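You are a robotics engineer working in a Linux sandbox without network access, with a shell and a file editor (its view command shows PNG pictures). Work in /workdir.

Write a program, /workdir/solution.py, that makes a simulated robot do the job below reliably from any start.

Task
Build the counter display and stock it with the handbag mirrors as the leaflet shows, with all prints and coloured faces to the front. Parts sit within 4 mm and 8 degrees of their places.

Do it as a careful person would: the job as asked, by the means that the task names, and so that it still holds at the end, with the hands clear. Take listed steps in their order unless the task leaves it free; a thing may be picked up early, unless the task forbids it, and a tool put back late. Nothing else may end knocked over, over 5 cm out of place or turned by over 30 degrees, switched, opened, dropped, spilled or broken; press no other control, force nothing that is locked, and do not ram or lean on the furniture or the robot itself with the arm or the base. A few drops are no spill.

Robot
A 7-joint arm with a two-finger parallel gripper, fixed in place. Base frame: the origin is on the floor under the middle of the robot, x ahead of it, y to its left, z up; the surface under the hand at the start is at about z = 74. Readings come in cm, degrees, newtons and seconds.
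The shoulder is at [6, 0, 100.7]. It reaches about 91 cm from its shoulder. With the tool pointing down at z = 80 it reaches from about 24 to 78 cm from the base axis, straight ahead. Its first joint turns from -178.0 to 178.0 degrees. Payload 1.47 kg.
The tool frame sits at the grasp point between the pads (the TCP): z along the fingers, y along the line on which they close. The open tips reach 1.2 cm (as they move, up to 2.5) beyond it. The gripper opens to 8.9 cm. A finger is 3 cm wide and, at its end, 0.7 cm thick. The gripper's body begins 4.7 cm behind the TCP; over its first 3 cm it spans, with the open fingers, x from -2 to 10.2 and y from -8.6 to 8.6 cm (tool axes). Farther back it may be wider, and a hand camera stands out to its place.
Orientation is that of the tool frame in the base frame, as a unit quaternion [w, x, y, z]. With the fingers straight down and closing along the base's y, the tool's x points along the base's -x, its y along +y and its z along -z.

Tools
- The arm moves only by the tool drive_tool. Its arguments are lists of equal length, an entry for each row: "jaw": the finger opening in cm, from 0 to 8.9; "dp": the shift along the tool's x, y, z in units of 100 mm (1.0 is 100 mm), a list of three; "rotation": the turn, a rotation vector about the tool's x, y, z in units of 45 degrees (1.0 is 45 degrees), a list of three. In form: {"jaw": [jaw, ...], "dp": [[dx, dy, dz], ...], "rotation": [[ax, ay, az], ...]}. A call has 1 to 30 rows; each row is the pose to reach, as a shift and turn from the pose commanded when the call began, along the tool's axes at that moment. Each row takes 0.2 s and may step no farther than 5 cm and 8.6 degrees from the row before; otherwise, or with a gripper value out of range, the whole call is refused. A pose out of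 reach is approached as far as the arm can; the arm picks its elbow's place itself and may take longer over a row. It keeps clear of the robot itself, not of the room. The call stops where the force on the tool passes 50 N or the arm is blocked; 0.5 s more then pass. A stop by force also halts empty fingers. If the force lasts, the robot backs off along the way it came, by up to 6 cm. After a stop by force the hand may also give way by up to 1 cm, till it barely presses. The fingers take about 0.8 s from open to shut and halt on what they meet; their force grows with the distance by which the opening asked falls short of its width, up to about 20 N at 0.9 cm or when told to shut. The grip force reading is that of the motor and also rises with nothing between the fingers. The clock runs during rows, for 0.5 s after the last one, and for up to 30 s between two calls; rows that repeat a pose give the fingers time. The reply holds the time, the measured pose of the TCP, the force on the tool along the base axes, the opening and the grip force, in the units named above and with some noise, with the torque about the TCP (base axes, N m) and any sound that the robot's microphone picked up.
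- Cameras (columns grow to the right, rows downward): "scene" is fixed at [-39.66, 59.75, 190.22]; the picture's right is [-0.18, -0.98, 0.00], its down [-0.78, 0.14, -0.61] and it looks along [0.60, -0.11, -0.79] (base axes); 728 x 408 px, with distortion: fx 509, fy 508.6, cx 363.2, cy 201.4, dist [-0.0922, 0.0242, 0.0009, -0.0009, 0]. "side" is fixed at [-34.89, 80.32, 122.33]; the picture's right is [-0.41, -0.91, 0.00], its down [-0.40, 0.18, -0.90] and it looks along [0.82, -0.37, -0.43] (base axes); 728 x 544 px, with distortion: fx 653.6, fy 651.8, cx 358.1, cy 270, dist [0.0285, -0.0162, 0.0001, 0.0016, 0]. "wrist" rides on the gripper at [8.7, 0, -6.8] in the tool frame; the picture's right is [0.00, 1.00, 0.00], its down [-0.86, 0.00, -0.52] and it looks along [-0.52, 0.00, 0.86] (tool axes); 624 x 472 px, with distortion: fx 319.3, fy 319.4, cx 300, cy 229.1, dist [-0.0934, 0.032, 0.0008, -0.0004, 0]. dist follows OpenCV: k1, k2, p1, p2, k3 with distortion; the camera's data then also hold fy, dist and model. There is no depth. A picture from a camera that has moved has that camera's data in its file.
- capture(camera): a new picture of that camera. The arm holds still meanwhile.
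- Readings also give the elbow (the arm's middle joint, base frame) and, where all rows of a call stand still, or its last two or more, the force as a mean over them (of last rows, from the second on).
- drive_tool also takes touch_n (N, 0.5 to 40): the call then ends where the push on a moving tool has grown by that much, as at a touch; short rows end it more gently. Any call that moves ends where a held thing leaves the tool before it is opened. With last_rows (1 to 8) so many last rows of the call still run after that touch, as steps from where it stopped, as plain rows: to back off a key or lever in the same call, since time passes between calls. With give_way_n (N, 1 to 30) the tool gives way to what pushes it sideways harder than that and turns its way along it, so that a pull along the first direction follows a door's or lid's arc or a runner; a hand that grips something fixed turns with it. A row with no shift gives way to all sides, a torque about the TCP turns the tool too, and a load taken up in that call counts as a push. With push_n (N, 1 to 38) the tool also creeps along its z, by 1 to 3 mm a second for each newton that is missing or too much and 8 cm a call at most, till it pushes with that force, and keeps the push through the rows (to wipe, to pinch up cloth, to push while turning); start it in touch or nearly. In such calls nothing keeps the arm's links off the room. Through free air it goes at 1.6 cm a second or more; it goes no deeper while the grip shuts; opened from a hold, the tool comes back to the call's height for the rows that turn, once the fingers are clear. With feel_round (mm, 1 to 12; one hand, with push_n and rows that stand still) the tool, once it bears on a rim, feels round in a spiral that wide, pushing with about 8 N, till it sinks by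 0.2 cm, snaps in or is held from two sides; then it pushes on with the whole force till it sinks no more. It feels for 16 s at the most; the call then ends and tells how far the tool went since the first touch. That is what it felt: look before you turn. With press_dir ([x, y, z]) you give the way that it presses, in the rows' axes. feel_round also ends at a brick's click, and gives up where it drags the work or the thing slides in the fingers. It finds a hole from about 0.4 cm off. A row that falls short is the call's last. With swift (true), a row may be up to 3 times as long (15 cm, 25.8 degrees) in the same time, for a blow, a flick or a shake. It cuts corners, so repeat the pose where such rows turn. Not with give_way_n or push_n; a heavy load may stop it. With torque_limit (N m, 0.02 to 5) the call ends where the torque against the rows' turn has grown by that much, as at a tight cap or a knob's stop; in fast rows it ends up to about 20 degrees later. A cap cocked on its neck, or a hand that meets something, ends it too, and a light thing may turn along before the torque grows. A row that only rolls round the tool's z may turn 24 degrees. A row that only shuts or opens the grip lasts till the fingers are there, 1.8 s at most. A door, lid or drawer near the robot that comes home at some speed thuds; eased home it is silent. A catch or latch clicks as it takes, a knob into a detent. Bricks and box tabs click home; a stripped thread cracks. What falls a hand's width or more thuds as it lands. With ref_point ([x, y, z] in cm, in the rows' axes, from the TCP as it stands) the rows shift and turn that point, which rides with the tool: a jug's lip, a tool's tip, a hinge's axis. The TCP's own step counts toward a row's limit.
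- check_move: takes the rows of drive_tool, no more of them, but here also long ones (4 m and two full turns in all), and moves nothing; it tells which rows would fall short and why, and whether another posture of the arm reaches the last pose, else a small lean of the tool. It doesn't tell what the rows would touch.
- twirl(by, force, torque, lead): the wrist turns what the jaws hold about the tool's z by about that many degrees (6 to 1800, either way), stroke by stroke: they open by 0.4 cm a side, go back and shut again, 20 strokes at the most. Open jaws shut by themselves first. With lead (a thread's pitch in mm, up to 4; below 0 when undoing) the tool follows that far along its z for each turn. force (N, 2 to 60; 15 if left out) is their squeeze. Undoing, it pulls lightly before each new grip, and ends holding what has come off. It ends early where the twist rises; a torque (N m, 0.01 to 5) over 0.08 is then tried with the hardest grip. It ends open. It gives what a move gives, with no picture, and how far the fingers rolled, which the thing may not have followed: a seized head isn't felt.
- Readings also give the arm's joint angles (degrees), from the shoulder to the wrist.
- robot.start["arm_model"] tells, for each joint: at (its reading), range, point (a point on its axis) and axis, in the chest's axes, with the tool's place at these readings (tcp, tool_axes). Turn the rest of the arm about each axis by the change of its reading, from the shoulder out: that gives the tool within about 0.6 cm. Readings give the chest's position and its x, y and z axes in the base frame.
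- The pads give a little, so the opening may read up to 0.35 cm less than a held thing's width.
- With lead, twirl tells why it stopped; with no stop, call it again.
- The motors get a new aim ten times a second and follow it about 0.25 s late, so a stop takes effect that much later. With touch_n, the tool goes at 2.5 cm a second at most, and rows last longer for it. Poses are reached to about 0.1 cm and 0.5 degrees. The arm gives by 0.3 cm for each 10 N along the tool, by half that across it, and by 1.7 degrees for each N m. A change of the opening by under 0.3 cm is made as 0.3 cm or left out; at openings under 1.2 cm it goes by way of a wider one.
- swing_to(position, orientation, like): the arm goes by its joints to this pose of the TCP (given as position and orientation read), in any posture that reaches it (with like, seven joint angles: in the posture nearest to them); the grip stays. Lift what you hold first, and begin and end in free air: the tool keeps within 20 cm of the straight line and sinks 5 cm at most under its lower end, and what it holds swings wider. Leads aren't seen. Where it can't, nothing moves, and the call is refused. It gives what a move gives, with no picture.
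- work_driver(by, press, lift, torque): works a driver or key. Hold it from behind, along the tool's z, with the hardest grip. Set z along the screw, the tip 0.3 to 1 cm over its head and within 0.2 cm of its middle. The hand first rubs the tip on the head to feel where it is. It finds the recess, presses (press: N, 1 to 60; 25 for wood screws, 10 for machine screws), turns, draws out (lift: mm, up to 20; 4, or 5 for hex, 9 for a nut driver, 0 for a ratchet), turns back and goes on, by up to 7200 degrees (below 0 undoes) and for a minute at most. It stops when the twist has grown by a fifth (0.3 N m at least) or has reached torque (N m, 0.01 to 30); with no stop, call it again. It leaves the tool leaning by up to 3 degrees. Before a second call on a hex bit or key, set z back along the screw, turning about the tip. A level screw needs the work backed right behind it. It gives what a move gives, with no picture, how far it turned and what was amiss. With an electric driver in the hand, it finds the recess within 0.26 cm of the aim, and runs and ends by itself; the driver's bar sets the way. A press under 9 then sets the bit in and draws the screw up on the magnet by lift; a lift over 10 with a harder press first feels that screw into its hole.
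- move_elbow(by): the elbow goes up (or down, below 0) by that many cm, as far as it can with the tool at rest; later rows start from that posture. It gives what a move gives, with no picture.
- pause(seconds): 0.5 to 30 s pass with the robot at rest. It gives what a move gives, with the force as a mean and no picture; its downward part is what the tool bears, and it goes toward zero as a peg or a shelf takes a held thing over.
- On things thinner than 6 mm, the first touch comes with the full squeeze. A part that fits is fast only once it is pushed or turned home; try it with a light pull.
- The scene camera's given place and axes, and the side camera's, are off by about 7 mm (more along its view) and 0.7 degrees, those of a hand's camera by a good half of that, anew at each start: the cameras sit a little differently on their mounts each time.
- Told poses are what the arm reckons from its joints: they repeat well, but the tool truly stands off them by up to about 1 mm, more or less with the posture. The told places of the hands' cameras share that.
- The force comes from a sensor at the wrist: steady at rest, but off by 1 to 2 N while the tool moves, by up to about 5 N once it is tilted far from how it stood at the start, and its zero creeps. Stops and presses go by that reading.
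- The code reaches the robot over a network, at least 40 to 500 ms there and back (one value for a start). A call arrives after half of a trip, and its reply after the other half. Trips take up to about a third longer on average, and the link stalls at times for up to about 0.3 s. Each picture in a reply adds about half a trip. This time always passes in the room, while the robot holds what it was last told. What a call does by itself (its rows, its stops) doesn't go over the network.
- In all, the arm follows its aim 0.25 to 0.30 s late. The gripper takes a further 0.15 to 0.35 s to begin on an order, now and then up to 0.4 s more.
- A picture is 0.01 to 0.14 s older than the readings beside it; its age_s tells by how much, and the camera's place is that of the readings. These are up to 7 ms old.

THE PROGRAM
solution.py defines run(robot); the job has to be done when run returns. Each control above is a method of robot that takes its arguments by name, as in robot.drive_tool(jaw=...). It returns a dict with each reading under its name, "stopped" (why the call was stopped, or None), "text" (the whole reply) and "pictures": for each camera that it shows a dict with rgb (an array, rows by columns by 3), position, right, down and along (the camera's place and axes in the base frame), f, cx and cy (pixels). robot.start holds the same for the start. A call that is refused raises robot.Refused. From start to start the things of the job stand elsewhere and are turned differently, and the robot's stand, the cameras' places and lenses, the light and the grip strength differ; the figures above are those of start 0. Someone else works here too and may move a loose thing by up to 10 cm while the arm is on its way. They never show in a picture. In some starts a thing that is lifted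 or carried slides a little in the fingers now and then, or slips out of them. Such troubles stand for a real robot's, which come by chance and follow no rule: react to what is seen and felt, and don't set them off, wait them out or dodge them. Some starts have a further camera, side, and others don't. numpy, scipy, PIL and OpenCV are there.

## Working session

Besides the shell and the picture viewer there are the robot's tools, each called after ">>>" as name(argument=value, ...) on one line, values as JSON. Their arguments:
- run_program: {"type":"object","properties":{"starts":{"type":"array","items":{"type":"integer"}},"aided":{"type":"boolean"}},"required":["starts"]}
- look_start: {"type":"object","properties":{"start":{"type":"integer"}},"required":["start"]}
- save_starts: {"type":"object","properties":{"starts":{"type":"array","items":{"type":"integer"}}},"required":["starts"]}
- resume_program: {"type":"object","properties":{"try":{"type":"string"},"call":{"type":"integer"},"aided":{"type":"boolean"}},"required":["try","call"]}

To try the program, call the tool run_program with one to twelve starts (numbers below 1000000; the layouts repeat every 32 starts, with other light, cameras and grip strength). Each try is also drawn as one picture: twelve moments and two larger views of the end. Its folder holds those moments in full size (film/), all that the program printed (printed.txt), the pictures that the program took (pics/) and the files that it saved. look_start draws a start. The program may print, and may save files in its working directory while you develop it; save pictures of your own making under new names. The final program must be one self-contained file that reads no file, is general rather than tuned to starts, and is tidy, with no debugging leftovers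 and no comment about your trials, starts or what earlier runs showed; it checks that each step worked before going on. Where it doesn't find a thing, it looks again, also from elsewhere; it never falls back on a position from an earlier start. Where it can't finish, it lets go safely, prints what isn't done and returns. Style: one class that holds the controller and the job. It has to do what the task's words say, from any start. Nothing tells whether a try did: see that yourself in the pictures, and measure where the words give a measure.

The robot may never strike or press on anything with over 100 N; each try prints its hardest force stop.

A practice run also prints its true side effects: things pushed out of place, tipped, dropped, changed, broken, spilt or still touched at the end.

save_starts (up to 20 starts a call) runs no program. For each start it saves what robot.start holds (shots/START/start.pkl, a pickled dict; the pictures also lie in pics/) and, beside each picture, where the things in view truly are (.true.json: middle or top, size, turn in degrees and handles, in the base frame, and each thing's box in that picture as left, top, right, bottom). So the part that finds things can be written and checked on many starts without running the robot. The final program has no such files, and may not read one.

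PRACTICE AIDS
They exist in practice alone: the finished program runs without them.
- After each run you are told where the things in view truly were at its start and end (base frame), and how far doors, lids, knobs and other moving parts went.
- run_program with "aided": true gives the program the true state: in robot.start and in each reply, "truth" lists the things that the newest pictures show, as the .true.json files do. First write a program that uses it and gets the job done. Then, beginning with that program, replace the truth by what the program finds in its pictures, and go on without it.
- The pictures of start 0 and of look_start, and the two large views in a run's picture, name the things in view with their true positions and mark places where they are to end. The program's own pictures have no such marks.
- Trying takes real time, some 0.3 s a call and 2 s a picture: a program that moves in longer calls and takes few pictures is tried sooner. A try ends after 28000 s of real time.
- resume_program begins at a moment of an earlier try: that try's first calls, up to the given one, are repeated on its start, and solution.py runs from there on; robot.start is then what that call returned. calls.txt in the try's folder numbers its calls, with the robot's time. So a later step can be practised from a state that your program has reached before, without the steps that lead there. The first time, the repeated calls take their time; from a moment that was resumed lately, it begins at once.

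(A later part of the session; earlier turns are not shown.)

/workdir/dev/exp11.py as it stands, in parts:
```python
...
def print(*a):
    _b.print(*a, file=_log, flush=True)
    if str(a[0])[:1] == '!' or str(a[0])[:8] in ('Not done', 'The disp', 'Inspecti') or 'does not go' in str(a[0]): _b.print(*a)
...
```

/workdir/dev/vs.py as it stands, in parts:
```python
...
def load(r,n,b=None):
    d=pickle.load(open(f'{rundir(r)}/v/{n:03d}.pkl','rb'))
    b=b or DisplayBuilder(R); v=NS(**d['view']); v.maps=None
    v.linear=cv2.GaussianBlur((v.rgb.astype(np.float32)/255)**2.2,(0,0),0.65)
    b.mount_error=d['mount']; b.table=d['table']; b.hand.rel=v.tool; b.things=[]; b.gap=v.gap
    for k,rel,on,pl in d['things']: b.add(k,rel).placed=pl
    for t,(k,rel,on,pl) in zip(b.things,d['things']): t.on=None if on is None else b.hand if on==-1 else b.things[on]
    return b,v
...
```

>>> run_program(starts=[172,173,174,175,176,177,178,179,180,181,182,183])

```text
start 172: the program ran to its end; ended at 898 s after 557 calls; force stops 0; side effects: none; picture: runs/044_start172/film.png
truly, at the start (base frame, cm): display base middle [48.5, 2.2, 75.0], turned 163.0 degrees; stepped side middle [62.1, 30.6, 80.4], turned -82.0 degrees; sign post middle [60.4, 35.9, 84.3], turned 98.0 degrees; stepped side middle [62.9, 25.6, 80.4], turned -82.0 degrees; sign post middle [64.7, 39.8, 84.3], turned 98.0 degrees; slotted step middle [30.7, -33.5, 74.9], turned -89.0 degrees; slotted step middle [40.5, -31.0, 74.9], turned -89.0 degrees; slotted step middle [46.8, -29.3, 74.9], turned -90.0 degrees; header sign middle [58.7, -32.6, 77.2], turned -93.0 degrees; price ticket middle [54.0, -32.4, 76.5], turned -93.0 degrees; handbag mirror middle [36.4, 38.3, 77.6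], turned -98.0 degrees; handbag mirror middle [40.6, 37.7, 77.6], turned -98.0 degrees; handbag mirror middle [44.7, 37.1, 77.6], turned -98.0 degrees; handbag mirror middle [39.5, 30.3, 77.6], turned -98.0 degrees; handbag mirror middle [43.7, 29.6, 77.6], turned -98.0 degrees; handbag mirror middle [35.3, 30.9, 77.6], turned -98.0 degrees
truly, at the end (base frame, cm): display base middle [48.5, 2.2, 75.0], turned 163.0 degrees; stepped side middle [37.8, 5.5, 80.1], turned 163.0 degrees; sign post middle [54.3, -8.0, 84.4], turned 133.0 degrees; stepped side middle [59.2, -1.1, 80.1], turned 163.0 degrees; sign post middle [38.0, -3.0, 84.4], turned 163.0 degrees; slotted step middle [47.3, -1.7, 85.0], turned 163.0 degrees; slotted step middle [49.8, 6.3, 79.0], turned -17.0 degrees; slotted step middle [48.6, 2.3, 82.0], turned -17.0 degrees; header sign middle [46.2, -5.4, 93.9], turned 163.0 degrees; price ticket middle [50.9, 10.0, 76.8], turned 163.0 degrees; handbag mirror middle [47.3, -1.7, 87.7], turned 163.0 degrees; handbag mirror middle [41.0, 0.3, 87.7], turned 163.0 degrees; handbag mirror middle [53.8, -3.7, 87.7], turned 163.0 degrees; handbag mirror middle [55.1, 0.3, 84.7], turned 164.0 degrees; handbag mirror middle [48.7, 2.3, 84.7], turned 163.0 degrees; handbag mirror middle [42.2, 4.3, 84.7], turned 163.0 degrees
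The display is built and stocked.
! t 897.6 views 142

start 173: the program ran to its end; ended at 1247 s after 600 calls; force stops 0; side effects: none; picture: runs/044_start173/film.png
truly, at the start (base frame, cm): display base middle [52.8, -11.1, 75.0], turned -6.0 degrees; stepped side middle [61.4, 14.9, 80.4], turned -94.0 degrees; sign post middle [60.8, 20.4, 84.3], turned 86.0 degrees; stepped side middle [61.0, 9.9, 80.4], turned -94.0 degrees; sign post middle [65.9, 23.2, 84.3], turned 86.0 degrees; slotted step middle [31.1, -36.5, 74.9], turned 94.0 degrees; slotted step middle [38.2, -48.7, 74.9], turned -86.0 degrees; slotted step middle [46.1, -39.6, 74.9], turned -86.0 degrees; header sign middle [67.7, -41.2, 76.7], turned -106.0 degrees; price ticket middle [54.5, -44.2, 76.5], turned -86.0 degrees; handbag mirror middle [31.2, 23.4, 77.6], turned -84.0 degrees; handbag mirror middle [35.4, 23.8, 77.6], turned -84.0 degrees; handbag mirror middle [39.5, 24.3, 77.6], turned -84.0 degrees; handbag mirror middle [36.2, 16.4, 77.6], turned -84.0 degrees; handbag mirror middle [40.3, 16.8, 77.6], turned -84.0 degrees; handbag mirror middle [32.0, 15.9, 77.6], turned -84.0 degrees
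truly, at the end (base frame, cm): display base middle [52.8, -11.1, 75.0], turned -6.0 degrees; stepped side middle [63.9, -12.3, 80.1], turned -6.0 degrees; sign post middle [45.2, -2.2, 84.4], turned 47.0 degrees; stepped side middle [41.7, -9.9, 80.1], turned -6.0 degrees; sign post middle [62.2, -4.1, 84.4], turned -6.0 degrees; slotted step middle [53.3, -7.0, 85.0], turned 174.0 degrees; slotted step middle [52.9, -11.2, 82.0], turned 174.0 degrees; slotted step middle [52.4, -15.3, 79.0], turned -6.0 degrees; header sign middle [53.7, -3.1, 93.9], turned -6.0 degrees; price ticket middle [52.0, -19.3, 76.8], turned -6.0 degrees; handbag mirror middle [53.3, -7.0, 87.7], turned -7.0 degrees; handbag mirror middle [60.1, -7.8, 87.7], turned -6.0 degrees; handbag mirror middle [46.7, -6.4, 87.7], turned -6.0 degrees; handbag mirror middle [46.3, -10.4, 84.7], turned -6.0 degrees; handbag mirror middle [53.0, -11.3, 84.7], turned -6.0 degrees; handbag mirror middle [59.5, -12.0, 84.7], turned -6.0 degrees
The display is built and stocked.
! t 1246.7 views 149

start 174: the program ran to its end; ended at 911 s after 537 calls; force stops 0; side effects: none; picture: runs/044_start174/film.png
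truly, at the start (base frame, cm): display base middle [50.9, -1.0, 75.0], turned -15.0 degrees; stepped side middle [55.6, 26.7, 80.4], turned -93.0 degrees; sign post middle [54.9, 32.2, 84.3], turned 87.0 degrees; stepped side middle [55.4, 21.7, 80.4], turned -93.0 degrees; sign post middle [59.8, 35.2, 84.3], turned 87.0 degrees; slotted step middle [32.1, -41.6, 74.9], turned 89.0 degrees; slotted step middle [39.5, -32.6, 74.9], turned -93.0 degrees; slotted step middle [47.3, -33.0, 74.9], turned -98.0 degrees; header sign middle [66.6, -25.7, 76.7], turned 105.0 degrees; price ticket middle [55.0, -34.0, 76.5], turned -90.0 degrees; handbag mirror middle [35.7, 34.3, 77.6], turned -92.0 degrees; handbag mirror middle [39.9, 34.2, 77.6], turned -92.0 degrees; handbag mirror middle [44.1, 34.0, 77.6], turned -92.0 degrees; handbag mirror middle [39.7, 26.7, 77.6], turned -92.0 degrees; handbag mirror middle [43.9, 26.5, 77.6], turned -92.0 degrees; handbag mirror middle [35.5, 26.8, 77.6], turned -92.0 degrees
truly, at the end (base frame, cm): display base middle [50.9, -1.0, 75.0], turned -15.0 degrees; stepped side middle [61.7, -4.0, 80.1], turned -15.0 degrees; sign post middle [44.8, 8.9, 84.4], turned -105.0 degrees; stepped side middle [40.1, 1.8, 80.1], turned -15.0 degrees; sign post middle [61.2, 4.5, 84.4], turned -15.0 degrees; slotted step middle [50.9, -1.2, 82.0], turned -15.0 degrees; slotted step middle [49.8, -5.2, 79.0], turned -15.0 degrees; slotted step middle [52.1, 2.9, 85.0], turned 165.0 degrees; header sign middle [53.0, 6.6, 93.9], turned -15.0 degrees; price ticket middle [48.8, -9.0, 76.8], turned -15.0 degrees; handbag mirror middle [52.1, 2.8, 87.7], turned -15.0 degrees; handbag mirror middle [49.8, -5.2, 81.7], turned -15.0 degrees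; handbag mirror middle [51.0, -1.2, 84.7], turned -15.0 degrees; handbag mirror middle [58.7, 1.1, 87.7], turned -15.0 degrees; handbag mirror middle [45.7, 4.6, 87.7], turned -14.0 degrees; handbag mirror middle [43.4, -3.5, 81.7], turned -15.0 degrees
The display is built and stocked.
! t 910.8 views 133

start 175: the program ran to its end; ended at 1361 s after 640 calls; force stops 0; side effects: none; picture: runs/044_start175/film.png
truly, at the start (base frame, cm): display base middle [51.6, 2.8, 75.0], turned 5.0 degrees; stepped side middle [58.2, 28.9, 80.4], turned -91.0 degrees; sign post middle [57.3, 34.4, 84.3], turned 89.0 degrees; stepped side middle [58.0, 23.9, 80.4], turned -91.0 degrees; sign post middle [62.2, 37.5, 84.3], turned 89.0 degrees; slotted step middle [33.4, -23.7, 74.9], turned 89.0 degrees; slotted step middle [39.8, -25.5, 74.9], turned -93.0 degrees; slotted step middle [47.4, -23.4, 74.9], turned -93.0 degrees; header sign middle [61.4, -25.9, 77.2], turned -87.0 degrees; price ticket middle [56.7, -26.2, 76.5], turned -87.0 degrees; handbag mirror middle [32.5, 36.2, 77.6], turned -83.0 degrees; handbag mirror middle [36.7, 36.7, 77.6], turned -83.0 degrees; handbag mirror middle [40.9, 37.2, 77.6], turned -83.0 degrees; handbag mirror middle [37.7, 29.3, 77.6], turned -83.0 degrees; handbag mirror middle [41.8, 29.8, 77.6], turned -83.0 degrees; handbag mirror middle [33.5, 28.7, 77.6], turned -83.0 degrees
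truly, at the end (base frame, cm): display base middle [51.6, 2.8, 75.0], turned 5.0 degrees; stepped side middle [62.8, 3.8, 80.1], turned 5.0 degrees; sign post middle [42.4, 9.9, 84.4], turned -85.0 degrees; stepped side middle [40.5, 1.7, 80.1], turned 5.0 degrees; sign post middle [59.3, 11.5, 84.4], turned 6.0 degrees; slotted step middle [51.7, 2.6, 82.0], turned -175.0 degrees; slotted step middle [52.1, -1.5, 79.0], turned -175.0 degrees; slotted step middle [51.4, 6.8, 85.0], turned 5.0 degrees; header sign middle [50.9, 10.7, 93.9], turned 5.0 degrees; price ticket middle [52.4, -5.4, 76.8], turned 6.0 degrees; handbag mirror middle [51.4, 6.8, 87.7], turned 5.0 degrees; handbag mirror middle [58.1, 7.4, 87.7], turned 5.0 degrees; handbag mirror middle [44.7, 6.2, 87.7], turned 5.0 degrees; handbag mirror middle [45.1, 2.0, 84.7], turned 5.0 degrees; handbag mirror middle [51.8, 2.6, 84.7], turned 5.0 degrees; handbag mirror middle [58.5, 3.2, 84.7], turned 6.0 degrees
The display is built and stocked.
! t 1360.3 views 157

start 176: the program ran to its end; ended at 981 s after 533 calls; force stops 0; side effects: none; picture: runs/044_start176/film.png
truly, at the start (base frame, cm): display base middle [41.1, 2.3, 75.0], turned 0.0 degrees; stepped side middle [54.5, 28.3, 80.4], turned -71.0 degrees; sign post middle [51.8, 33.2, 84.3], turned 109.0 degrees; stepped side middle [56.1, 23.6, 80.4], turned -71.0 degrees; sign post middle [55.3, 37.8, 84.3], turned 109.0 degrees; slotted step middle [25.9, -29.7, 74.9], turned -94.0 degrees; slotted step middle [33.9, -28.3, 74.9], turned -96.0 degrees; slotted step middle [41.7, -24.0, 74.9], turned -86.0 degrees; header sign middle [60.9, -16.8, 76.7], turned -88.0 degrees; price ticket middle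 [49.1, -30.7, 76.5], turned -89.0 degrees; handbag mirror middle [27.7, 37.7, 77.6], turned -98.0 degrees; handbag mirror middle [31.8, 37.1, 77.6], turned -98.0 degrees; handbag mirror middle [36.0, 36.5, 77.6], turned -98.0 degrees; handbag mirror middle [30.7, 29.7, 77.6], turned -98.0 degrees; handbag mirror middle [34.9, 29.1, 77.6], turned -98.0 degrees; handbag mirror middle [26.6, 30.3, 77.6], turned -98.0 degrees
truly, at the end (base frame, cm): display base middle [41.1, 2.3, 75.0], turned 0.0 degrees; stepped side middle [52.4, 2.3, 80.1], turned 0.0 degrees; sign post middle [49.7, 10.3, 84.4], turned -31.0 degrees; stepped side middle [30.0, 2.4, 80.1], turned 0.0 degrees; sign post middle [32.6, 10.4, 84.4], turned -120.0 degrees; slotted step middle [41.2, 6.7, 85.0], turned 0.0 degrees; slotted step middle [41.2, 2.5, 82.0], turned 180.0 degrees; slotted step middle [41.2, -1.7, 79.0], turned 0.0 degrees; header sign middle [41.2, 10.4, 93.9], turned 0.0 degrees; price ticket middle [41.1, -5.9, 76.8], turned 0.0 degrees; handbag mirror middle [41.3, 6.7, 87.7], turned 0.0 degrees; handbag mirror middle [47.9, 6.7, 87.7], turned 0.0 degrees; handbag mirror middle [48.0, -1.7, 81.7], turned 0.0 degrees; handbag mirror middle [34.6, 2.5, 84.7], turned 0.0 degrees; handbag mirror middle [41.2, 2.5, 84.7], turned 0.0 degrees; handbag mirror middle [47.9, 2.5, 84.7], turned -1.0 degrees
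The display is built and stocked.
! t 981.2 views 133

start 177: the program ran to its end; ended at 879 s after 521 calls; force stops 0; side effects: none; picture: runs/044_start177/film.png
truly, at the start (base frame, cm): display base middle [53.5, 34.0, 75.0], turned -137.0 degrees; stepped side middle [39.3, 52.2, 80.4], turned -59.0 degrees; sign post middle [35.6, 56.4, 84.3], turned 121.0 degrees; stepped side middle [41.9, 47.9, 80.4], turned -59.0 degrees; sign post middle [38.1, 61.6, 84.3], turned 121.0 degrees; slotted step middle [54.8, -2.4, 74.9], turned 137.0 degrees; slotted step middle [62.0, -0.6, 74.9], turned -48.0 degrees; slotted step middle [70.2, 3.4, 74.9], turned -47.0 degrees; header sign middle [74.4, 24.1, 76.7], turned -36.0 degrees; price ticket middle [73.2, 11.0, 76.5], turned -43.0 degrees; handbag mirror middle [11.1, 43.0, 77.6], turned -52.0 degrees; handbag mirror middle [14.4, 45.6, 77.6], turned -52.0 degrees; handbag mirror middle [17.7, 48.2, 77.6], turned -52.0 degrees; handbag mirror middle [19.1, 39.7, 77.6], turned -52.0 degrees; handbag mirror middle [22.4, 42.3, 77.6], turned -52.0 degrees; handbag mirror middle [15.8, 37.1, 77.6], turned -52.0 degrees
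truly, at the end (base frame, cm): display base middle [53.5, 34.0, 75.0], turned -137.0 degrees; stepped side middle [45.3, 26.4, 80.1], turned -137.0 degrees; sign post middle [65.2, 34.0, 84.4], turned -82.0 degrees; stepped side middle [61.7, 41.7, 80.1], turned -137.0 degrees; sign post middle [52.7, 22.4, 84.4], turned -170.0 degrees; slotted step middle [50.7, 37.2, 79.0], turned -137.0 degrees; slotted step middle [56.4, 31.1, 85.0], turned 43.0 degrees; slotted step middle [53.5, 34.1, 82.0], turned -137.0 degrees; header sign middle [59.0, 28.2, 93.9], turned -137.0 degrees; price ticket middle [48.0, 40.1, 76.8], turned -137.0 degrees; handbag mirror middle [56.4, 31.1, 87.7], turned -137.0 degrees; handbag mirror middle [58.4, 38.7, 84.7], turned -136.0 degrees; handbag mirror middle [61.3, 35.7, 87.7], turned -137.0 degrees; handbag mirror middle [51.5, 26.5, 87.7], turned -138.0 degrees; handbag mirror middle [53.5, 34.1, 84.7], turned -137.0 degrees; handbag mirror middle [48.7, 29.6, 84.7], turned -137.0 degrees
The display is built and stocked.
! t 879.0 views 129

start 178: the program ran to its end; ended at 1180 s after 664 calls; force stops 0; side effects: none; picture: runs/044_start178/film.png
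truly, at the start (base frame, cm): display base middle [47.8, 35.5, 75.0], turned -43.0 degrees; stepped side middle [30.8, 60.6, 80.4], turned -26.0 degrees; sign post middle [25.4, 62.1, 84.3], turned 154.0 degrees; stepped side middle [35.3, 58.4, 80.4], turned -26.0 degrees; sign post middle [24.6, 67.8, 84.3], turned 154.0 degrees; slotted step middle [41.4, 11.7, 74.9], turned -52.0 degrees; slotted step middle [58.8, 4.4, 74.9], turned -42.0 degrees; slotted step middle [66.9, 10.7, 74.9], turned -38.0 degrees; header sign middle [75.2, 25.1, 77.2], turned -50.0 degrees; price ticket middle [71.6, 22.1, 76.5], turned -50.0 degrees; handbag mirror middle [8.0, 48.5, 77.6], turned -57.0 degrees; handbag mirror middle [11.5, 50.8, 77.6], turned -57.0 degrees; handbag mirror middle [15.0, 53.1, 77.6], turned -57.0 degrees; handbag mirror middle [15.6, 44.5, 77.6], turned -57.0 degrees; handbag mirror middle [19.1, 46.9, 77.6], turned -57.0 degrees; handbag mirror middle [12.1, 42.2, 77.6], turned -57.0 degrees
truly, at the end (base frame, cm): display base middle [47.8, 35.5, 75.0], turned -43.0 degrees; stepped side middle [39.7, 43.3, 80.1], turned -44.0 degrees; sign post middle [47.1, 47.2, 84.4], turned -163.0 degrees; stepped side middle [55.9, 27.9, 80.1], turned -43.0 degrees; sign post middle [59.5, 35.6, 84.4], turned -99.0 degrees; slotted step middle [44.9, 32.6, 79.0], turned 137.0 degrees; slotted step middle [47.9, 35.6, 82.0], turned 137.0 degrees; slotted step middle [50.7, 38.7, 85.0], turned -43.0 degrees; header sign middle [53.4, 41.4, 93.9], turned -43.0 degrees; price ticket middle [42.2, 29.6, 76.8], turned -43.0 degrees; handbag mirror middle [50.7, 38.7, 87.7], turned -43.0 degrees; handbag mirror middle [44.9, 32.7, 81.7], turned -44.0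 degrees; handbag mirror middle [45.8, 43.4, 87.7], turned -43.0 degrees; handbag mirror middle [43.0, 40.3, 84.7], turned -43.0 degrees; handbag mirror middle [49.8, 28.1, 81.7], turned -44.0 degrees; handbag mirror middle [52.8, 31.1, 84.7], turned -43.0 degrees
The display is built and stocked.
! t 1179.7 views 165

start 179: the program ran to its end; ended at 1116 s after 557 calls; force stops 0; side effects: none; picture: runs/044_start179/film.png
truly, at the start (base frame, cm): display base middle [43.2, 37.8, 75.0], turned -37.0 degrees; stepped side middle [32.1, 62.5, 80.4], turned -54.0 degrees; sign post middle [28.0, 66.4, 84.3], turned 126.0 degrees; stepped side middle [35.0, 58.5, 80.4], turned -54.0 degrees; sign post middle [30.0, 71.8, 84.3], turned 126.0 degrees; slotted step middle [47.9, 11.5, 74.9], turned 135.0 degrees; slotted step middle [63.0, 9.3, 74.9], turned -45.0 degrees; slotted step middle [66.0, 14.8, 74.9], turned -45.0 degrees; header sign middle [73.1, 32.5, 76.7], turned 145.0 degrees; price ticket middle [67.2, 21.9, 76.5], turned -47.0 degrees; handbag mirror middle [7.1, 57.1, 77.6], turned -58.0 degrees; handbag mirror middle [10.7, 59.4, 77.6], turned -58.0 degrees; handbag mirror middle [14.2, 61.6, 77.6], turned -58.0 degrees; handbag mirror middle [14.7, 53.0, 77.6], turned -58.0 degrees; handbag mirror middle [18.2, 55.3, 77.6], turned -58.0 degrees; handbag mirror middle [11.1, 50.8, 77.6], turned -58.0 degrees
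truly, at the end (base frame, cm): display base middle [43.2, 37.8, 75.0], turned -37.0 degrees; stepped side middle [52.1, 31.0, 80.1], turned -38.0 degrees; sign post middle [41.2, 49.3, 84.4], turned -38.0 degrees; stepped side middle [34.3, 44.6, 80.1], turned -37.0 degrees; sign post middle [54.8, 39.0, 84.4], turned 143.0 degrees; slotted step middle [40.6, 34.5, 79.0], turned 143.0 degrees; slotted step middle [43.1, 37.8, 82.0], turned -37.0 degrees; slotted step middle [45.7, 41.0, 85.0], turned -37.0 degrees; header sign middle [47.9, 44.2, 93.9], turned -37.0 degrees; price ticket middle [38.2, 31.3, 76.8], turned -37.0 degrees; handbag mirror middle [48.5, 33.7, 84.7], turned -37.0 degrees; handbag mirror middle [40.7, 34.5, 81.7], turned -38.0 degrees; handbag mirror middle [46.0, 30.4, 81.7], turned -38.0 degrees; handbag mirror middle [37.8, 41.9, 84.7], turned -38.0 degrees; handbag mirror middle [43.1, 37.8, 84.7], turned -37.0 degrees; handbag mirror middle [35.3, 38.6, 81.7], turned -37.0 degrees
The display is built and stocked.
! t 1115.4 views 139

start 180: the program ran to its end; ended at 967 s after 513 calls; force stops 0; side effects: none; picture: runs/044_start180/film.png
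truly, at the start (base frame, cm): display base middle [43.2, -1.0, 75.0], turned 88.0 degrees; stepped side middle [59.0, 32.3, 80.4], turned -102.0 degrees; sign post middle [59.1, 37.9, 84.3], turned 78.0 degrees; stepped side middle [58.0, 27.4, 80.4], turned -102.0 degrees; sign post middle [64.5, 40.1, 84.3], turned 78.0 degrees; slotted step middle [31.6, -29.3, 74.9], turned -91.0 degrees; slotted step middle [37.7, -32.5, 74.9], turned -89.0 degrees; slotted step middle [46.9, -31.4, 74.9], turned -87.0 degrees; header sign middle [66.6, -28.8, 76.7], turned 101.0 degrees; price ticket middle [58.2, -32.4, 76.5], turned -84.0 degrees; handbag mirror middle [33.0, 36.5, 77.6], turned -78.0 degrees; handbag mirror middle [37.2, 37.4, 77.6], turned -78.0 degrees; handbag mirror middle [41.3, 38.2, 77.6], turned -78.0 degrees; handbag mirror middle [38.7, 30.1, 77.6], turned -78.0 degrees; handbag mirror middle [42.8, 30.9, 77.6], turned -78.0 degrees; handbag mirror middle [34.6, 29.2, 77.6], turned -78.0 degrees
truly, at the end (base frame, cm): display base middle [43.2, -1.0, 75.0], turned 88.0 degrees; stepped side middle [43.7, 10.2, 80.1], turned 88.0 degrees; sign post middle [35.0, -9.3, 84.4], turned 148.0 degrees; stepped side middle [42.9, -12.2, 80.1], turned 88.0 degrees; sign post middle [35.6, 7.8, 84.4], turned 58.0 degrees; slotted step middle [39.2, -0.9, 85.0], turned -92.0 degrees; slotted step middle [47.5, -1.2, 79.0], turned -92.0 degrees; slotted step middle [43.4, -1.0, 82.0], turned -92.0 degrees; header sign middle [35.4, -0.7, 93.9], turned 88.0 degrees; price ticket middle [51.4, -1.4, 76.8], turned 88.0 degrees; handbag mirror middle [39.2, -0.9, 87.7], turned 88.0 degrees; handbag mirror middle [39.4, 5.8, 87.7], turned 88.0 degrees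; handbag mirror middle [39.0, -7.6, 87.7], turned 88.0 degrees; handbag mirror middle [43.1, -7.7, 84.7], turned 88.0 degrees; handbag mirror middle [43.4, -1.1, 84.7], turned 88.0 degrees; handbag mirror middle [43.7, 5.7, 84.7], turned 88.0 degrees
The display is built and stocked.
! t 967.2 views 129

start 181: the program ran to its end; ended at 131 s after 68 calls; force stops 0; side effects: none; picture: runs/044_start181/film.png
truly, at the start (base frame, cm): display base middle [49.8, 0.7, 75.0], turned -29.0 degrees; stepped side middle [53.9, 31.9, 80.4], turned -76.0 degrees; sign post middle [51.6, 36.9, 84.3], turned 104.0 degrees; stepped side middle [55.2, 27.0, 80.4], turned -76.0 degrees; sign post middle [55.5, 41.2, 84.3], turned 104.0 degrees; slotted step middle [28.9, -0.1, 74.9], turned 93.0 degrees; slotted step middle [31.1, -29.9, 74.9], turned -87.0 degrees; slotted step middle [40.9, -33.2, 74.9], turned -95.0 degrees; header sign middle [65.2, -26.2, 76.7], turned -83.0 degrees; price ticket middle [50.4, -33.9, 76.5], turned -78.0 degrees; handbag mirror middle [30.8, 39.0, 77.6], turned -100.0 degrees; handbag mirror middle [35.0, 38.2, 77.6], turned -100.0 degrees; handbag mirror middle [39.1, 37.5, 77.6], turned -100.0 degrees; handbag mirror middle [33.7, 30.9, 77.6], turned -100.0 degrees; handbag mirror middle [37.8, 30.1, 77.6], turned -100.0 degrees; handbag mirror middle [29.5, 31.6, 77.6], turned -100.0 degrees
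truly, at the end (base frame, cm): display base middle [49.8, 0.7, 75.0], turned -29.0 degrees; stepped side middle [53.9, 31.9, 80.4], turned -76.0 degrees; sign post middle [51.6, 36.9, 84.3], turned 104.0 degrees; stepped side middle [55.2, 27.0, 80.4], turned -76.0 degrees; sign post middle [55.5, 41.2, 84.3], turned 104.0 degrees; slotted step middle [28.9, -0.1, 74.9], turned 93.0 degrees; slotted step middle [31.1, -29.9, 74.9], turned -87.0 degrees; slotted step middle [40.9, -33.2, 74.9], turned -95.0 degrees; header sign middle [65.2, -26.2, 76.7], turned -83.0 degrees; price ticket middle [50.4, -33.9, 76.5], turned -78.0 degrees; handbag mirror middle [30.8, 39.0, 77.6], turned -100.0 degrees; handbag mirror middle [35.0, 38.2, 77.6], turned -100.0 degrees; handbag mirror middle [39.1, 37.5, 77.6], turned -100.0 degrees; handbag mirror middle [33.7, 30.9, 77.6], turned -100.0 degrees; handbag mirror middle [37.8, 30.1, 77.6], turned -100.0 degrees; handbag mirror middle [29.5, 31.6, 77.6], turned -100.0 degrees
Not done: the whole display.
! t 130.5 views 19

start 182: the program ran to its end; ended at 945 s after 529 calls; force stops 0; side effects: none; picture: runs/044_start182/film.png
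truly, at the start (base frame, cm): display base middle [50.6, 11.6, 75.0], turned -6.0 degrees; stepped side middle [60.3, 34.4, 80.4], turned -87.0 degrees; sign post middle [59.0, 39.8, 84.3], turned 93.0 degrees; stepped side middle [60.5, 29.4, 80.4], turned -87.0 degrees; sign post middle [63.7, 43.2, 84.3], turned 93.0 degrees; slotted step middle [33.6, -25.9, 74.9], turned -87.0 degrees; slotted step middle [41.4, -25.1, 74.9], turned -95.0 degrees; slotted step middle [54.2, -3.9, 74.9], turned -177.0 degrees; header sign middle [65.8, -19.0, 76.7], turned 87.0 degrees; price ticket middle [54.1, -24.5, 76.5], turned -82.0 degrees; handbag mirror middle [33.7, 44.7, 77.6], turned -86.0 degrees; handbag mirror middle [37.9, 45.0, 77.6], turned -86.0 degrees; handbag mirror middle [42.1, 45.3, 77.6], turned -86.0 degrees; handbag mirror middle [38.5, 37.5, 77.6], turned -86.0 degrees; handbag mirror middle [42.6, 37.8, 77.6], turned -86.0 degrees; handbag mirror middle [34.3, 37.2, 77.6], turned -86.0 degrees
truly, at the end (base frame, cm): display base middle [50.6, 11.6, 75.0], turned -6.0 degrees; stepped side middle [61.8, 10.4, 80.1], turned -6.0 degrees; sign post middle [42.9, 20.3, 84.4], turned -96.0 degrees; stepped side middle [39.4, 12.6, 80.1], turned -6.0 degrees; sign post middle [59.8, 18.6, 84.4], turned -6.0 degrees; slotted step middle [50.6, 11.4, 82.0], turned 174.0 degrees; slotted step middle [50.2, 7.3, 79.0], turned 174.0 degrees; slotted step middle [51.1, 15.6, 85.0], turned 174.0 degrees; header sign middle [51.4, 19.5, 93.9], turned -6.0 degrees; price ticket middle [49.8, 3.4, 76.8], turned -6.0 degrees; handbag mirror middle [43.6, 7.9, 81.7], turned -6.0 degrees; handbag mirror middle [57.8, 15.0, 87.7], turned -5.0 degrees;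 handbag mirror middle [56.9, 6.6, 81.7], turned -5.0 degrees; handbag mirror middle [44.0, 12.0, 84.7], turned -6.0 degrees; handbag mirror middle [50.7, 11.4, 84.7], turned -6.0 degrees; handbag mirror middle [57.4, 10.7, 84.7], turned -5.0 degrees
The display is built and stocked.
! t 944.8 views 129

start 183: the program ran to its end; ended at 914 s after 527 calls; force stops 0; side effects: none; picture: runs/044_start183/film.png
truly, at the start (base frame, cm): display base middle [45.7, 5.3, 75.0], turned -10.0 degrees; stepped side middle [58.0, 32.6, 80.4], turned -97.0 degrees; sign post middle [57.6, 38.2, 84.3], turned 83.0 degrees; stepped side middle [57.4, 27.7, 80.4], turned -97.0 degrees; sign post middle [62.7, 40.8, 84.3], turned 83.0 degrees; slotted step middle [25.6, -17.2, 74.9], turned 93.0 degrees; slotted step middle [34.2, -28.5, 74.9], turned -90.0 degrees; slotted step middle [40.7, -26.1, 74.9], turned -89.0 degrees; header sign middle [61.6, -25.2, 76.7], turned 102.0 degrees; price ticket middle [49.3, -20.5, 76.5], turned -94.0 degrees; handbag mirror middle [27.8, 42.4, 77.6], turned -87.0 degrees; handbag mirror middle [32.0, 42.7, 77.6], turned -87.0 degrees; handbag mirror middle [36.2, 42.9, 77.6], turned -87.0 degrees; handbag mirror middle [32.4, 35.2, 77.6], turned -87.0 degrees; handbag mirror middle [36.6, 35.5, 77.6], turned -87.0 degrees; handbag mirror middle [28.2, 35.0, 77.6], turned -87.0 degrees
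truly, at the end (base frame, cm): display base middle [45.7, 5.3, 75.0], turned -10.0 degrees; stepped side middle [56.7, 3.3, 80.1], turned -10.0 degrees; sign post middle [38.7, 14.6, 84.4], turned -71.0 degrees; stepped side middle [34.6, 7.2, 80.1], turned -10.0 degrees; sign post middle [55.5, 11.6, 84.4], turned -40.0 degrees; slotted step middle [46.5, 9.4, 85.0], turned -10.0 degrees; slotted step middle [44.9, 1.1, 79.0], turned 170.0 degrees; slotted step middle [45.7, 5.3, 82.0], turned -10.0 degrees; header sign middle [47.1, 13.1, 93.9], turned -11.0 degrees; price ticket middle [44.2, -2.8, 76.8], turned -10.0 degrees; handbag mirror middle [38.4, 2.3, 81.7], turned -10.0 degrees; handbag mirror middle [44.9, 1.2, 81.7], turned -11.0 degrees; handbag mirror middle [51.6, -0.1, 81.7], turned -10.0 degrees; handbag mirror middle [39.1, 6.5, 84.7], turned -10.0 degrees; handbag mirror middle [45.8, 5.3, 84.7], turned -10.0 degrees; handbag mirror middle [52.4, 4.1, 84.7], turned -10.0 degrees
The display is built and stocked.
! t 913.5 views 129
```

```bash
cd /workdir; grep -v "^   reply" runs/044_start181/log.txt | cut -c1-170 | head -90; python3 dev/st.py 44 | cut -c1-230
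```

```text
  locate base True [49.83, 0.76, 74.02, 0.05, 0.2, -28.42] 7.1s
  locate leaflet False [0.0, 0.0, -100.0, 0.0, 0.0, 0.0] 1.7s
Survey: the leaflet is not to be seen.
   swing REFUSED it found no way there; nothing moved [-19.0, -38.0, 2.0, 116.0, 2.0, 60.0, -2.0] [-70.0, -42.0, -0.0, 118.0, 0.0, 62.0, -0.0] [45.0, -10.0, 128.0] [19.0,
   swing REFUSED it found no way there; nothing moved [-45.0, -40.0, 1.0, 117.0, 1.0, 61.0, -1.0] [-70.0, -42.0, -0.0, 118.0, 0.0, 62.0, -0.0] [35.0, -26.0, 128.0] [19.0,
   swing REFUSED it found no way there; nothing moved [-56.0, -41.0, 0.0, 118.0, 0.0, 62.0, 0.0] [-70.0, -42.0, -0.0, 118.0, 0.0, 62.0, -0.0] [28.0, -32.0, 128.0] [19.0, 
   swing REFUSED it found no way there; nothing moved [-62.0, -41.0, -0.0, 118.0, -1.0, 62.0, 1.0] [-70.0, -42.0, -0.0, 118.0, 0.0, 62.0, -0.0] [23.0, -34.0, 128.0] [19.0
  locate base True [49.78, 0.79, 74.01, 0.11, 0.18, -28.42] 11.3s
  locate leaflet False [0.0, 0.0, -100.0, 0.0, 0.0, 0.0] 4.0s
Survey: the leaflet is not to be seen.
  locate base True [49.84, 0.8, 74.16, 0.02, 0.26, -28.46] 9.8s
  locate leaflet False [0.0, 0.0, -100.0, 0.0, 0.0, 0.0] 4.0s
  locate plan False [0.0, 0.0, -100.0, 0.0, 0.0, 0.0] 2.9s
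  locate parts rack False [0.0, 0.0, -100.0, 0.0, 0.0, 0.0] 23.9s
Survey: the parts rack is not to be seen.
   swing OFF 1 dt 10.2 [88.0, -24.0, 11.0, 129.0, 8.0, 34.0, -6.0] [44.0, -26.0, 5.0, 120.0, 4.0, 65.0, -3.0] [43.0, -26.0, 6.0, 120.0, 5.0, 65.0, -4.0]
Not done: the whole display.
! t 130.5 views 19
## 044_start172
   lefsid >seat c1 w0.8g0 [4 tries]
   midste >seat c1 w3.6g0 <step slipped out of fingers.> F(v40 0.90) >seat c1 w3.6g0
## 044_start173
   midste >seat c1 w3.6g0 <step is not where it was.> F(v37 0.86) >seat c1 w3.6g0
   yeltop >seat c1 w3.4g0 <yellow slipped out of fingers.> F(v93 0.62) >seat c1 w3.4g0
## 044_start174
   lefsid >seat c1 w0.8g0 [4 tries]
## 044_start175
   lefsid >seat c1 w0.8g0 [4 tries]
   yelbot >seat c0 w3.4g0 <yellow slipped out of fingers.> F(v118 0.80) >slot 8 c15 w3.4g3 [8 tries] >seat c1 w3.4g0
## 044_start176
   pritic >seat c2 w0.4g0 [4 tries]
## 044_start177
## 044_start178
   topste >seat c1 w3.6g0 [5 tries]
   pintop >seat c1 w3.4g0 <pink slipped out of fingers.> F(v83 0.67) >seat c1 w3.4g0
   yelmid >seat c1 w3.4g0 <yellow slipped out of fingers.> F(v123 0.66) >seat c1 w3.4g0
   blubot >seat c1 w3.4g0 <blue slipped out of fingers.> F(v145 0.67) >seat c1 w3.4g0
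## 044_start179
   topste >seat c2 w3.6g1 <step is not where it was.> F(v43 0.93) >seat c1 w3.6g0
## 044_start180
## 044_start181
## 044_start182
## 044_start183
```

```bash
cd /workdir; python3 dev/vs.py 044_181 "[0,1,2,3,4,5]" 3 0.9 0
```

```text
(no output)
```

View /workdir/tmp/a.png

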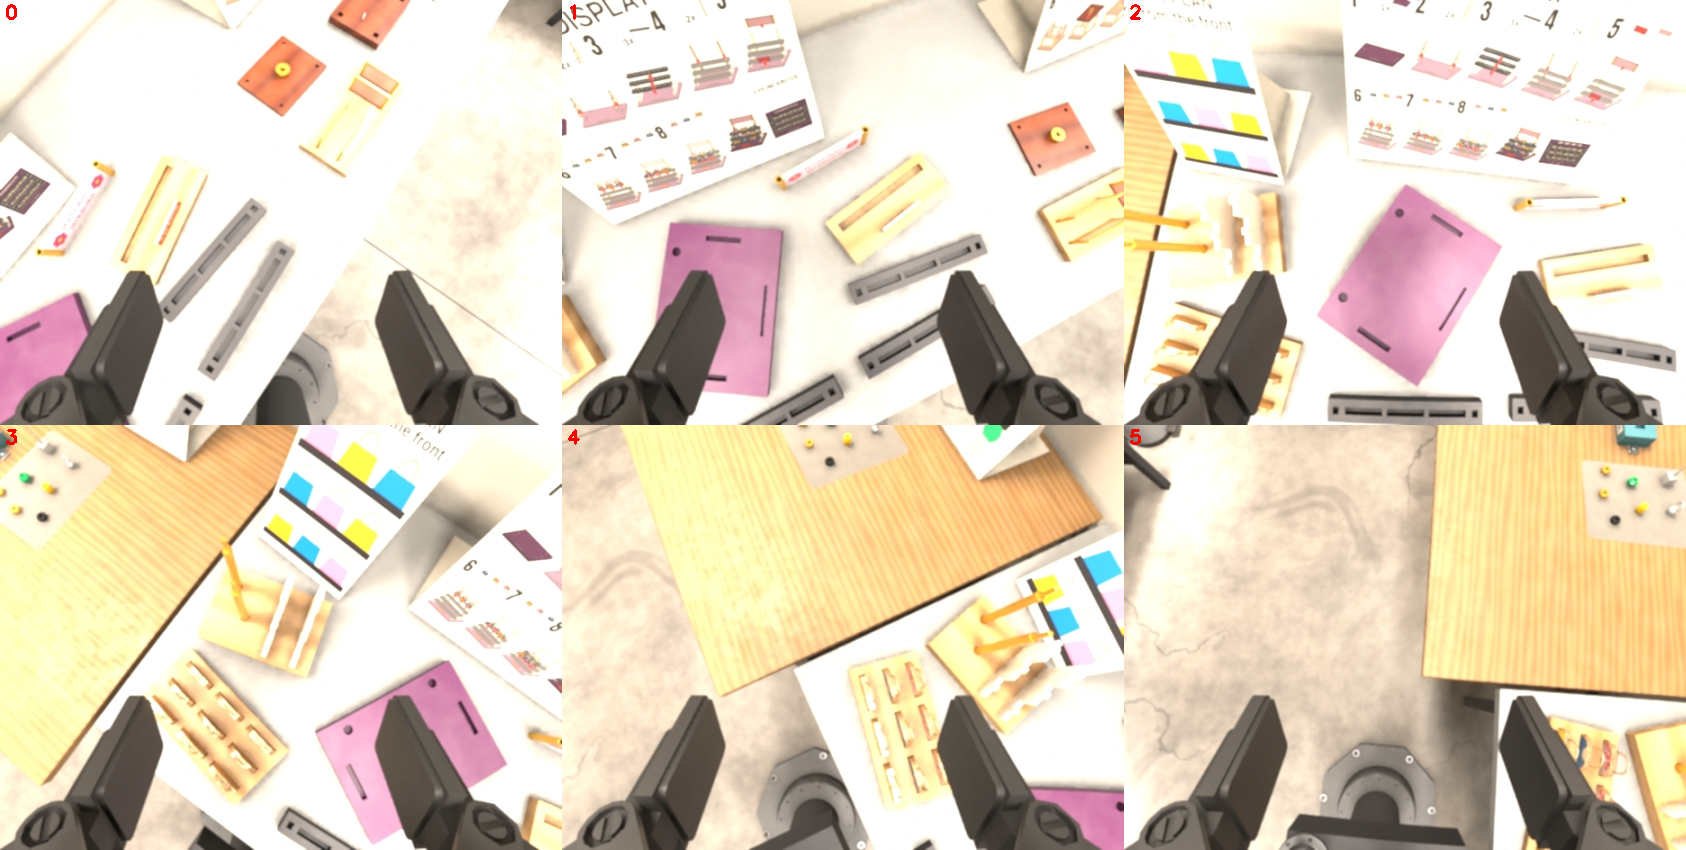

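```bash
cd /workdir; ls runs/044_start181/ runs/044_start181/pics | head -40; python3 - <<'E'
import glob,cv2,numpy as np,re
rows={}
for d in sorted(glob.glob('runs/*_start*')):
    s=int(d.split('start')[1]); fs=sorted(glob.glob(d+'/pics/*wrist.png'))
    if len(fs)<4 or int(d[5:8])<14: continue
    ims=[cv2.imread(f) for f in fs[1:4]]
    g=np.concatenate([i[:300].reshape(-1,3) for i in ims])
    rows[s]=(np.median(g.mean(1)),(g.min(1)>=250).mean(),(g.max(1)>=253).mean())
a=sorted(rows.items(),key=lambda kv:kv[1][0])
print(len(a)); print([(s,int(v[0])) for s,v in a[:10]]); print([(s,int(v[0]),round(v[1],2),round(v[2],2)) for s,v in a[-16:]])
print(np.percentile([v[0] for s,v in a],[5,25,50,75,95]))
E
```

```text
runs/044_start181/:
calls.txt
film
film.png
log.txt
pics
printed.txt
solution.py
v

runs/044_start181/pics:
000_scene.json
000_scene.png
000_side.json
000_side.png
000_wrist.json
000_wrist.png
005_wrist.json
005_wrist.png
008_wrist.json
008_wrist.png
011_wrist.json
011_wrist.png
014_wrist.json
014_wrist.png
017_wrist.json
017_wrist.png
020_wrist.json
020_wrist.png
036_wrist.json
036_wrist.png
038_wrist.json
038_wrist.png
047_wrist.json
047_wrist.png
050_wrist.json
050_wrist.png
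053_wrist.json
053_wrist.png
056_wrist.json
70
[(216, 99), (174, 106), (147, 113), (162, 115), (164, 116), (264, 116), (275, 117), (210, 118), (178, 118), (160, 118)]
[(242, 157, np.float64(0.0), np.float64(0.01)), (182, 158, np.float64(0.0), np.float64(0.0)), (244, 158, np.float64(0.0), np.float64(0.04)), (163, 159, np.float64(0.0), np.float64(0.0)), (142, 160, np.float64(0.0), np.float64(0.0)), (217, 160, np.float64(0.02), np.float64(0.05)), (168, 160, np.float64(0.0), np.float64(0.01)), (172, 161, np.float64(0.0), np.float64(0.01)), (183, 161, np.float64(0.0), np.float64(0.0)), (269, 162, np.float64(0.0), np.float64(0.0)), (157, 162, np.float64(0.0), np.float64(0.04)), (176, 165, np.float64(0.0), np.float64(0.01)), (166, 166, np.float64(0.0), np.float64(0.0)), (213, 172, np.float64(0.0), np.float64(0.1)), (169, 174, np.float64(0.07), np.float64(0.14)), (181, 253, np.float64(0.5), np.float64(0.79))]
[115.6        126.83333333 138.         154.91666667 165.7       ]
```

View /workdir/runs/044_start181/film.png

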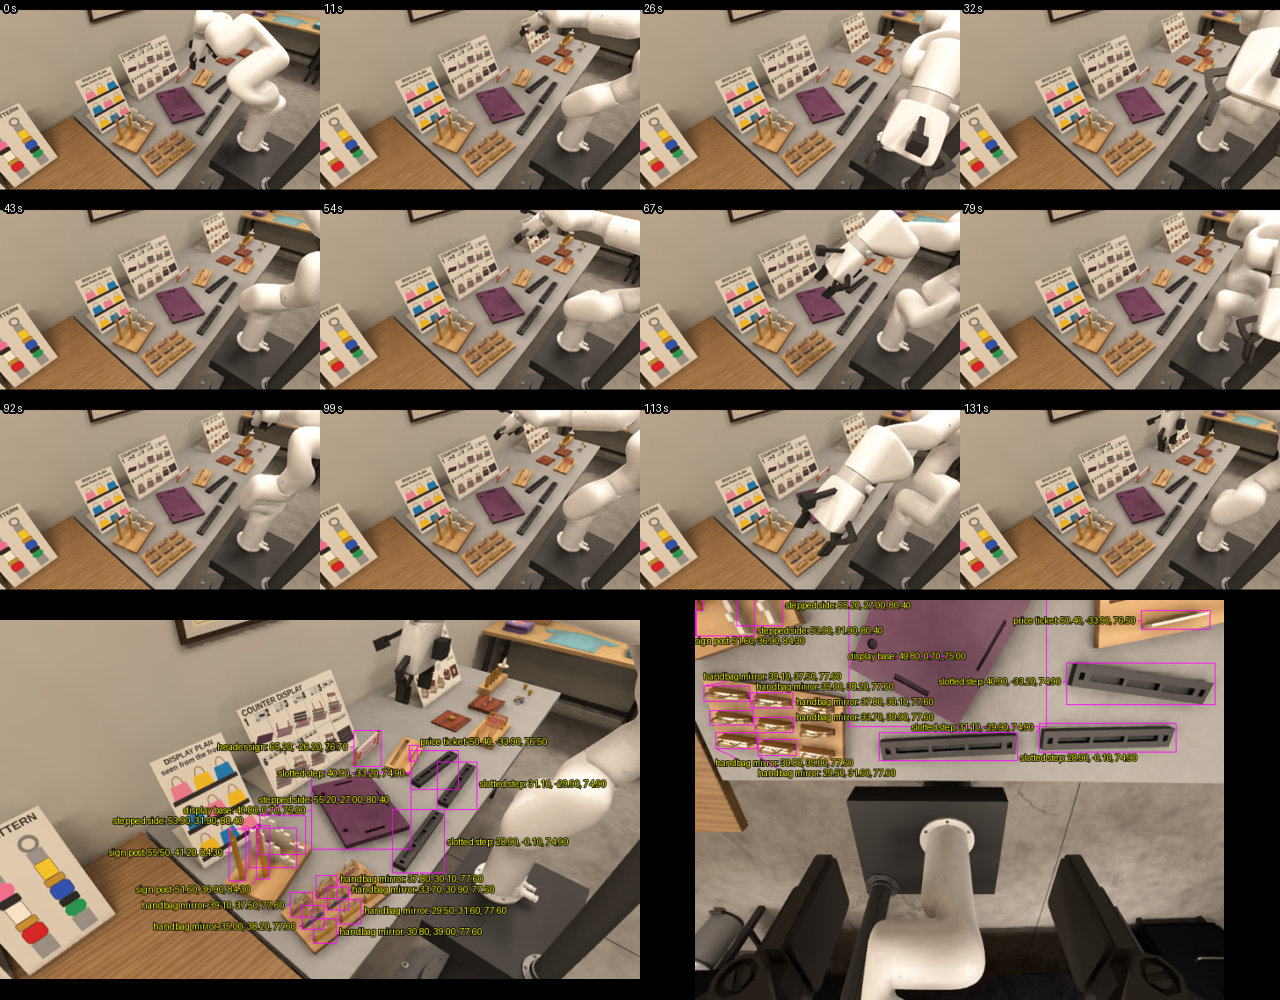

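```bash
cd /workdir; python3 - <<'E'
import glob,cv2,numpy as np,json
d='runs/044_start181'
fs=sorted(glob.glob(d+'/pics/*.png'))
for f in fs:
    i=cv2.imread(f); print(f[-13:], int(np.median(i)), int(i.mean()), round((i.min(2)>=250).mean(),2), end=' | ')
print(); print(json.load(open(d+'/pics/000_wrist.json')))
ims=[cv2.resize(cv2.imread(f),(560,424)) for f in fs[:3]+[fs[10],fs[-4],fs[-1]]]
cv2.imwrite('tmp/a.png',np.vstack([np.hstack(ims[:3]),np.hstack(ims[3:])]))
E
head -12 runs/044_start181/calls.txt | cut -c1-200
```

```text
000_scene.png 135 131 0.0 | /000_side.png 141 131 0.0 | 000_wrist.png 254 211 0.48 | 005_wrist.png 254 220 0.45 | 008_wrist.png 248 213 0.33 | 011_wrist.png 254 215 0.47 | 014_wrist.png 246 209 0.25 | 017_wrist.png 225 202 0.12 | 020_wrist.png 210 191 0.04 | 036_wrist.png 254 219 0.47 | 038_wrist.png 254 216 0.45 | 047_wrist.png 247 207 0.32 | 050_wrist.png 249 210 0.22 | 053_wrist.png 217 197 0.1 | 056_wrist.png 211 187 0.06 | 066_wrist.png 254 220 0.4 | 068_wrist.png 253 216 0.39 | 071_wrist.png 252 213 0.38 | 074_wrist.png 244 207 0.29 | 077_wrist.png 246 209 0.22 | 081_wrist.png 231 206 0.1 | 083_wrist.png 215 194 0.04 | 
{'position': [36.91, -8.19, 107.11], 'right': [0.0002, 1.0, -0.0002], 'down': [0.8555, -0.0001, 0.5179], 'along': [0.5179, -0.0002, -0.8555], 'f': 319.3, 'cx': 300.0, 'cy': 229.1, 'fy': 319.4, 'dist': [-0.0934, 0.032, 0.0008, -0.0004, 0], 'model': 'radial', 'age_s': 0.028}
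1 2.0 s drive_tool
2 5.8 s swing_to
3 7.2 s drive_tool
4 7.7 s capture
5 10.9 s drive_tool
6 11.4 s capture
7 13.6 s swing_to
8 15.0 s drive_tool
9 15.4 s capture
10 18.7 s drive_tool
11 19.1 s capture
12 21.3 s swing_to
```

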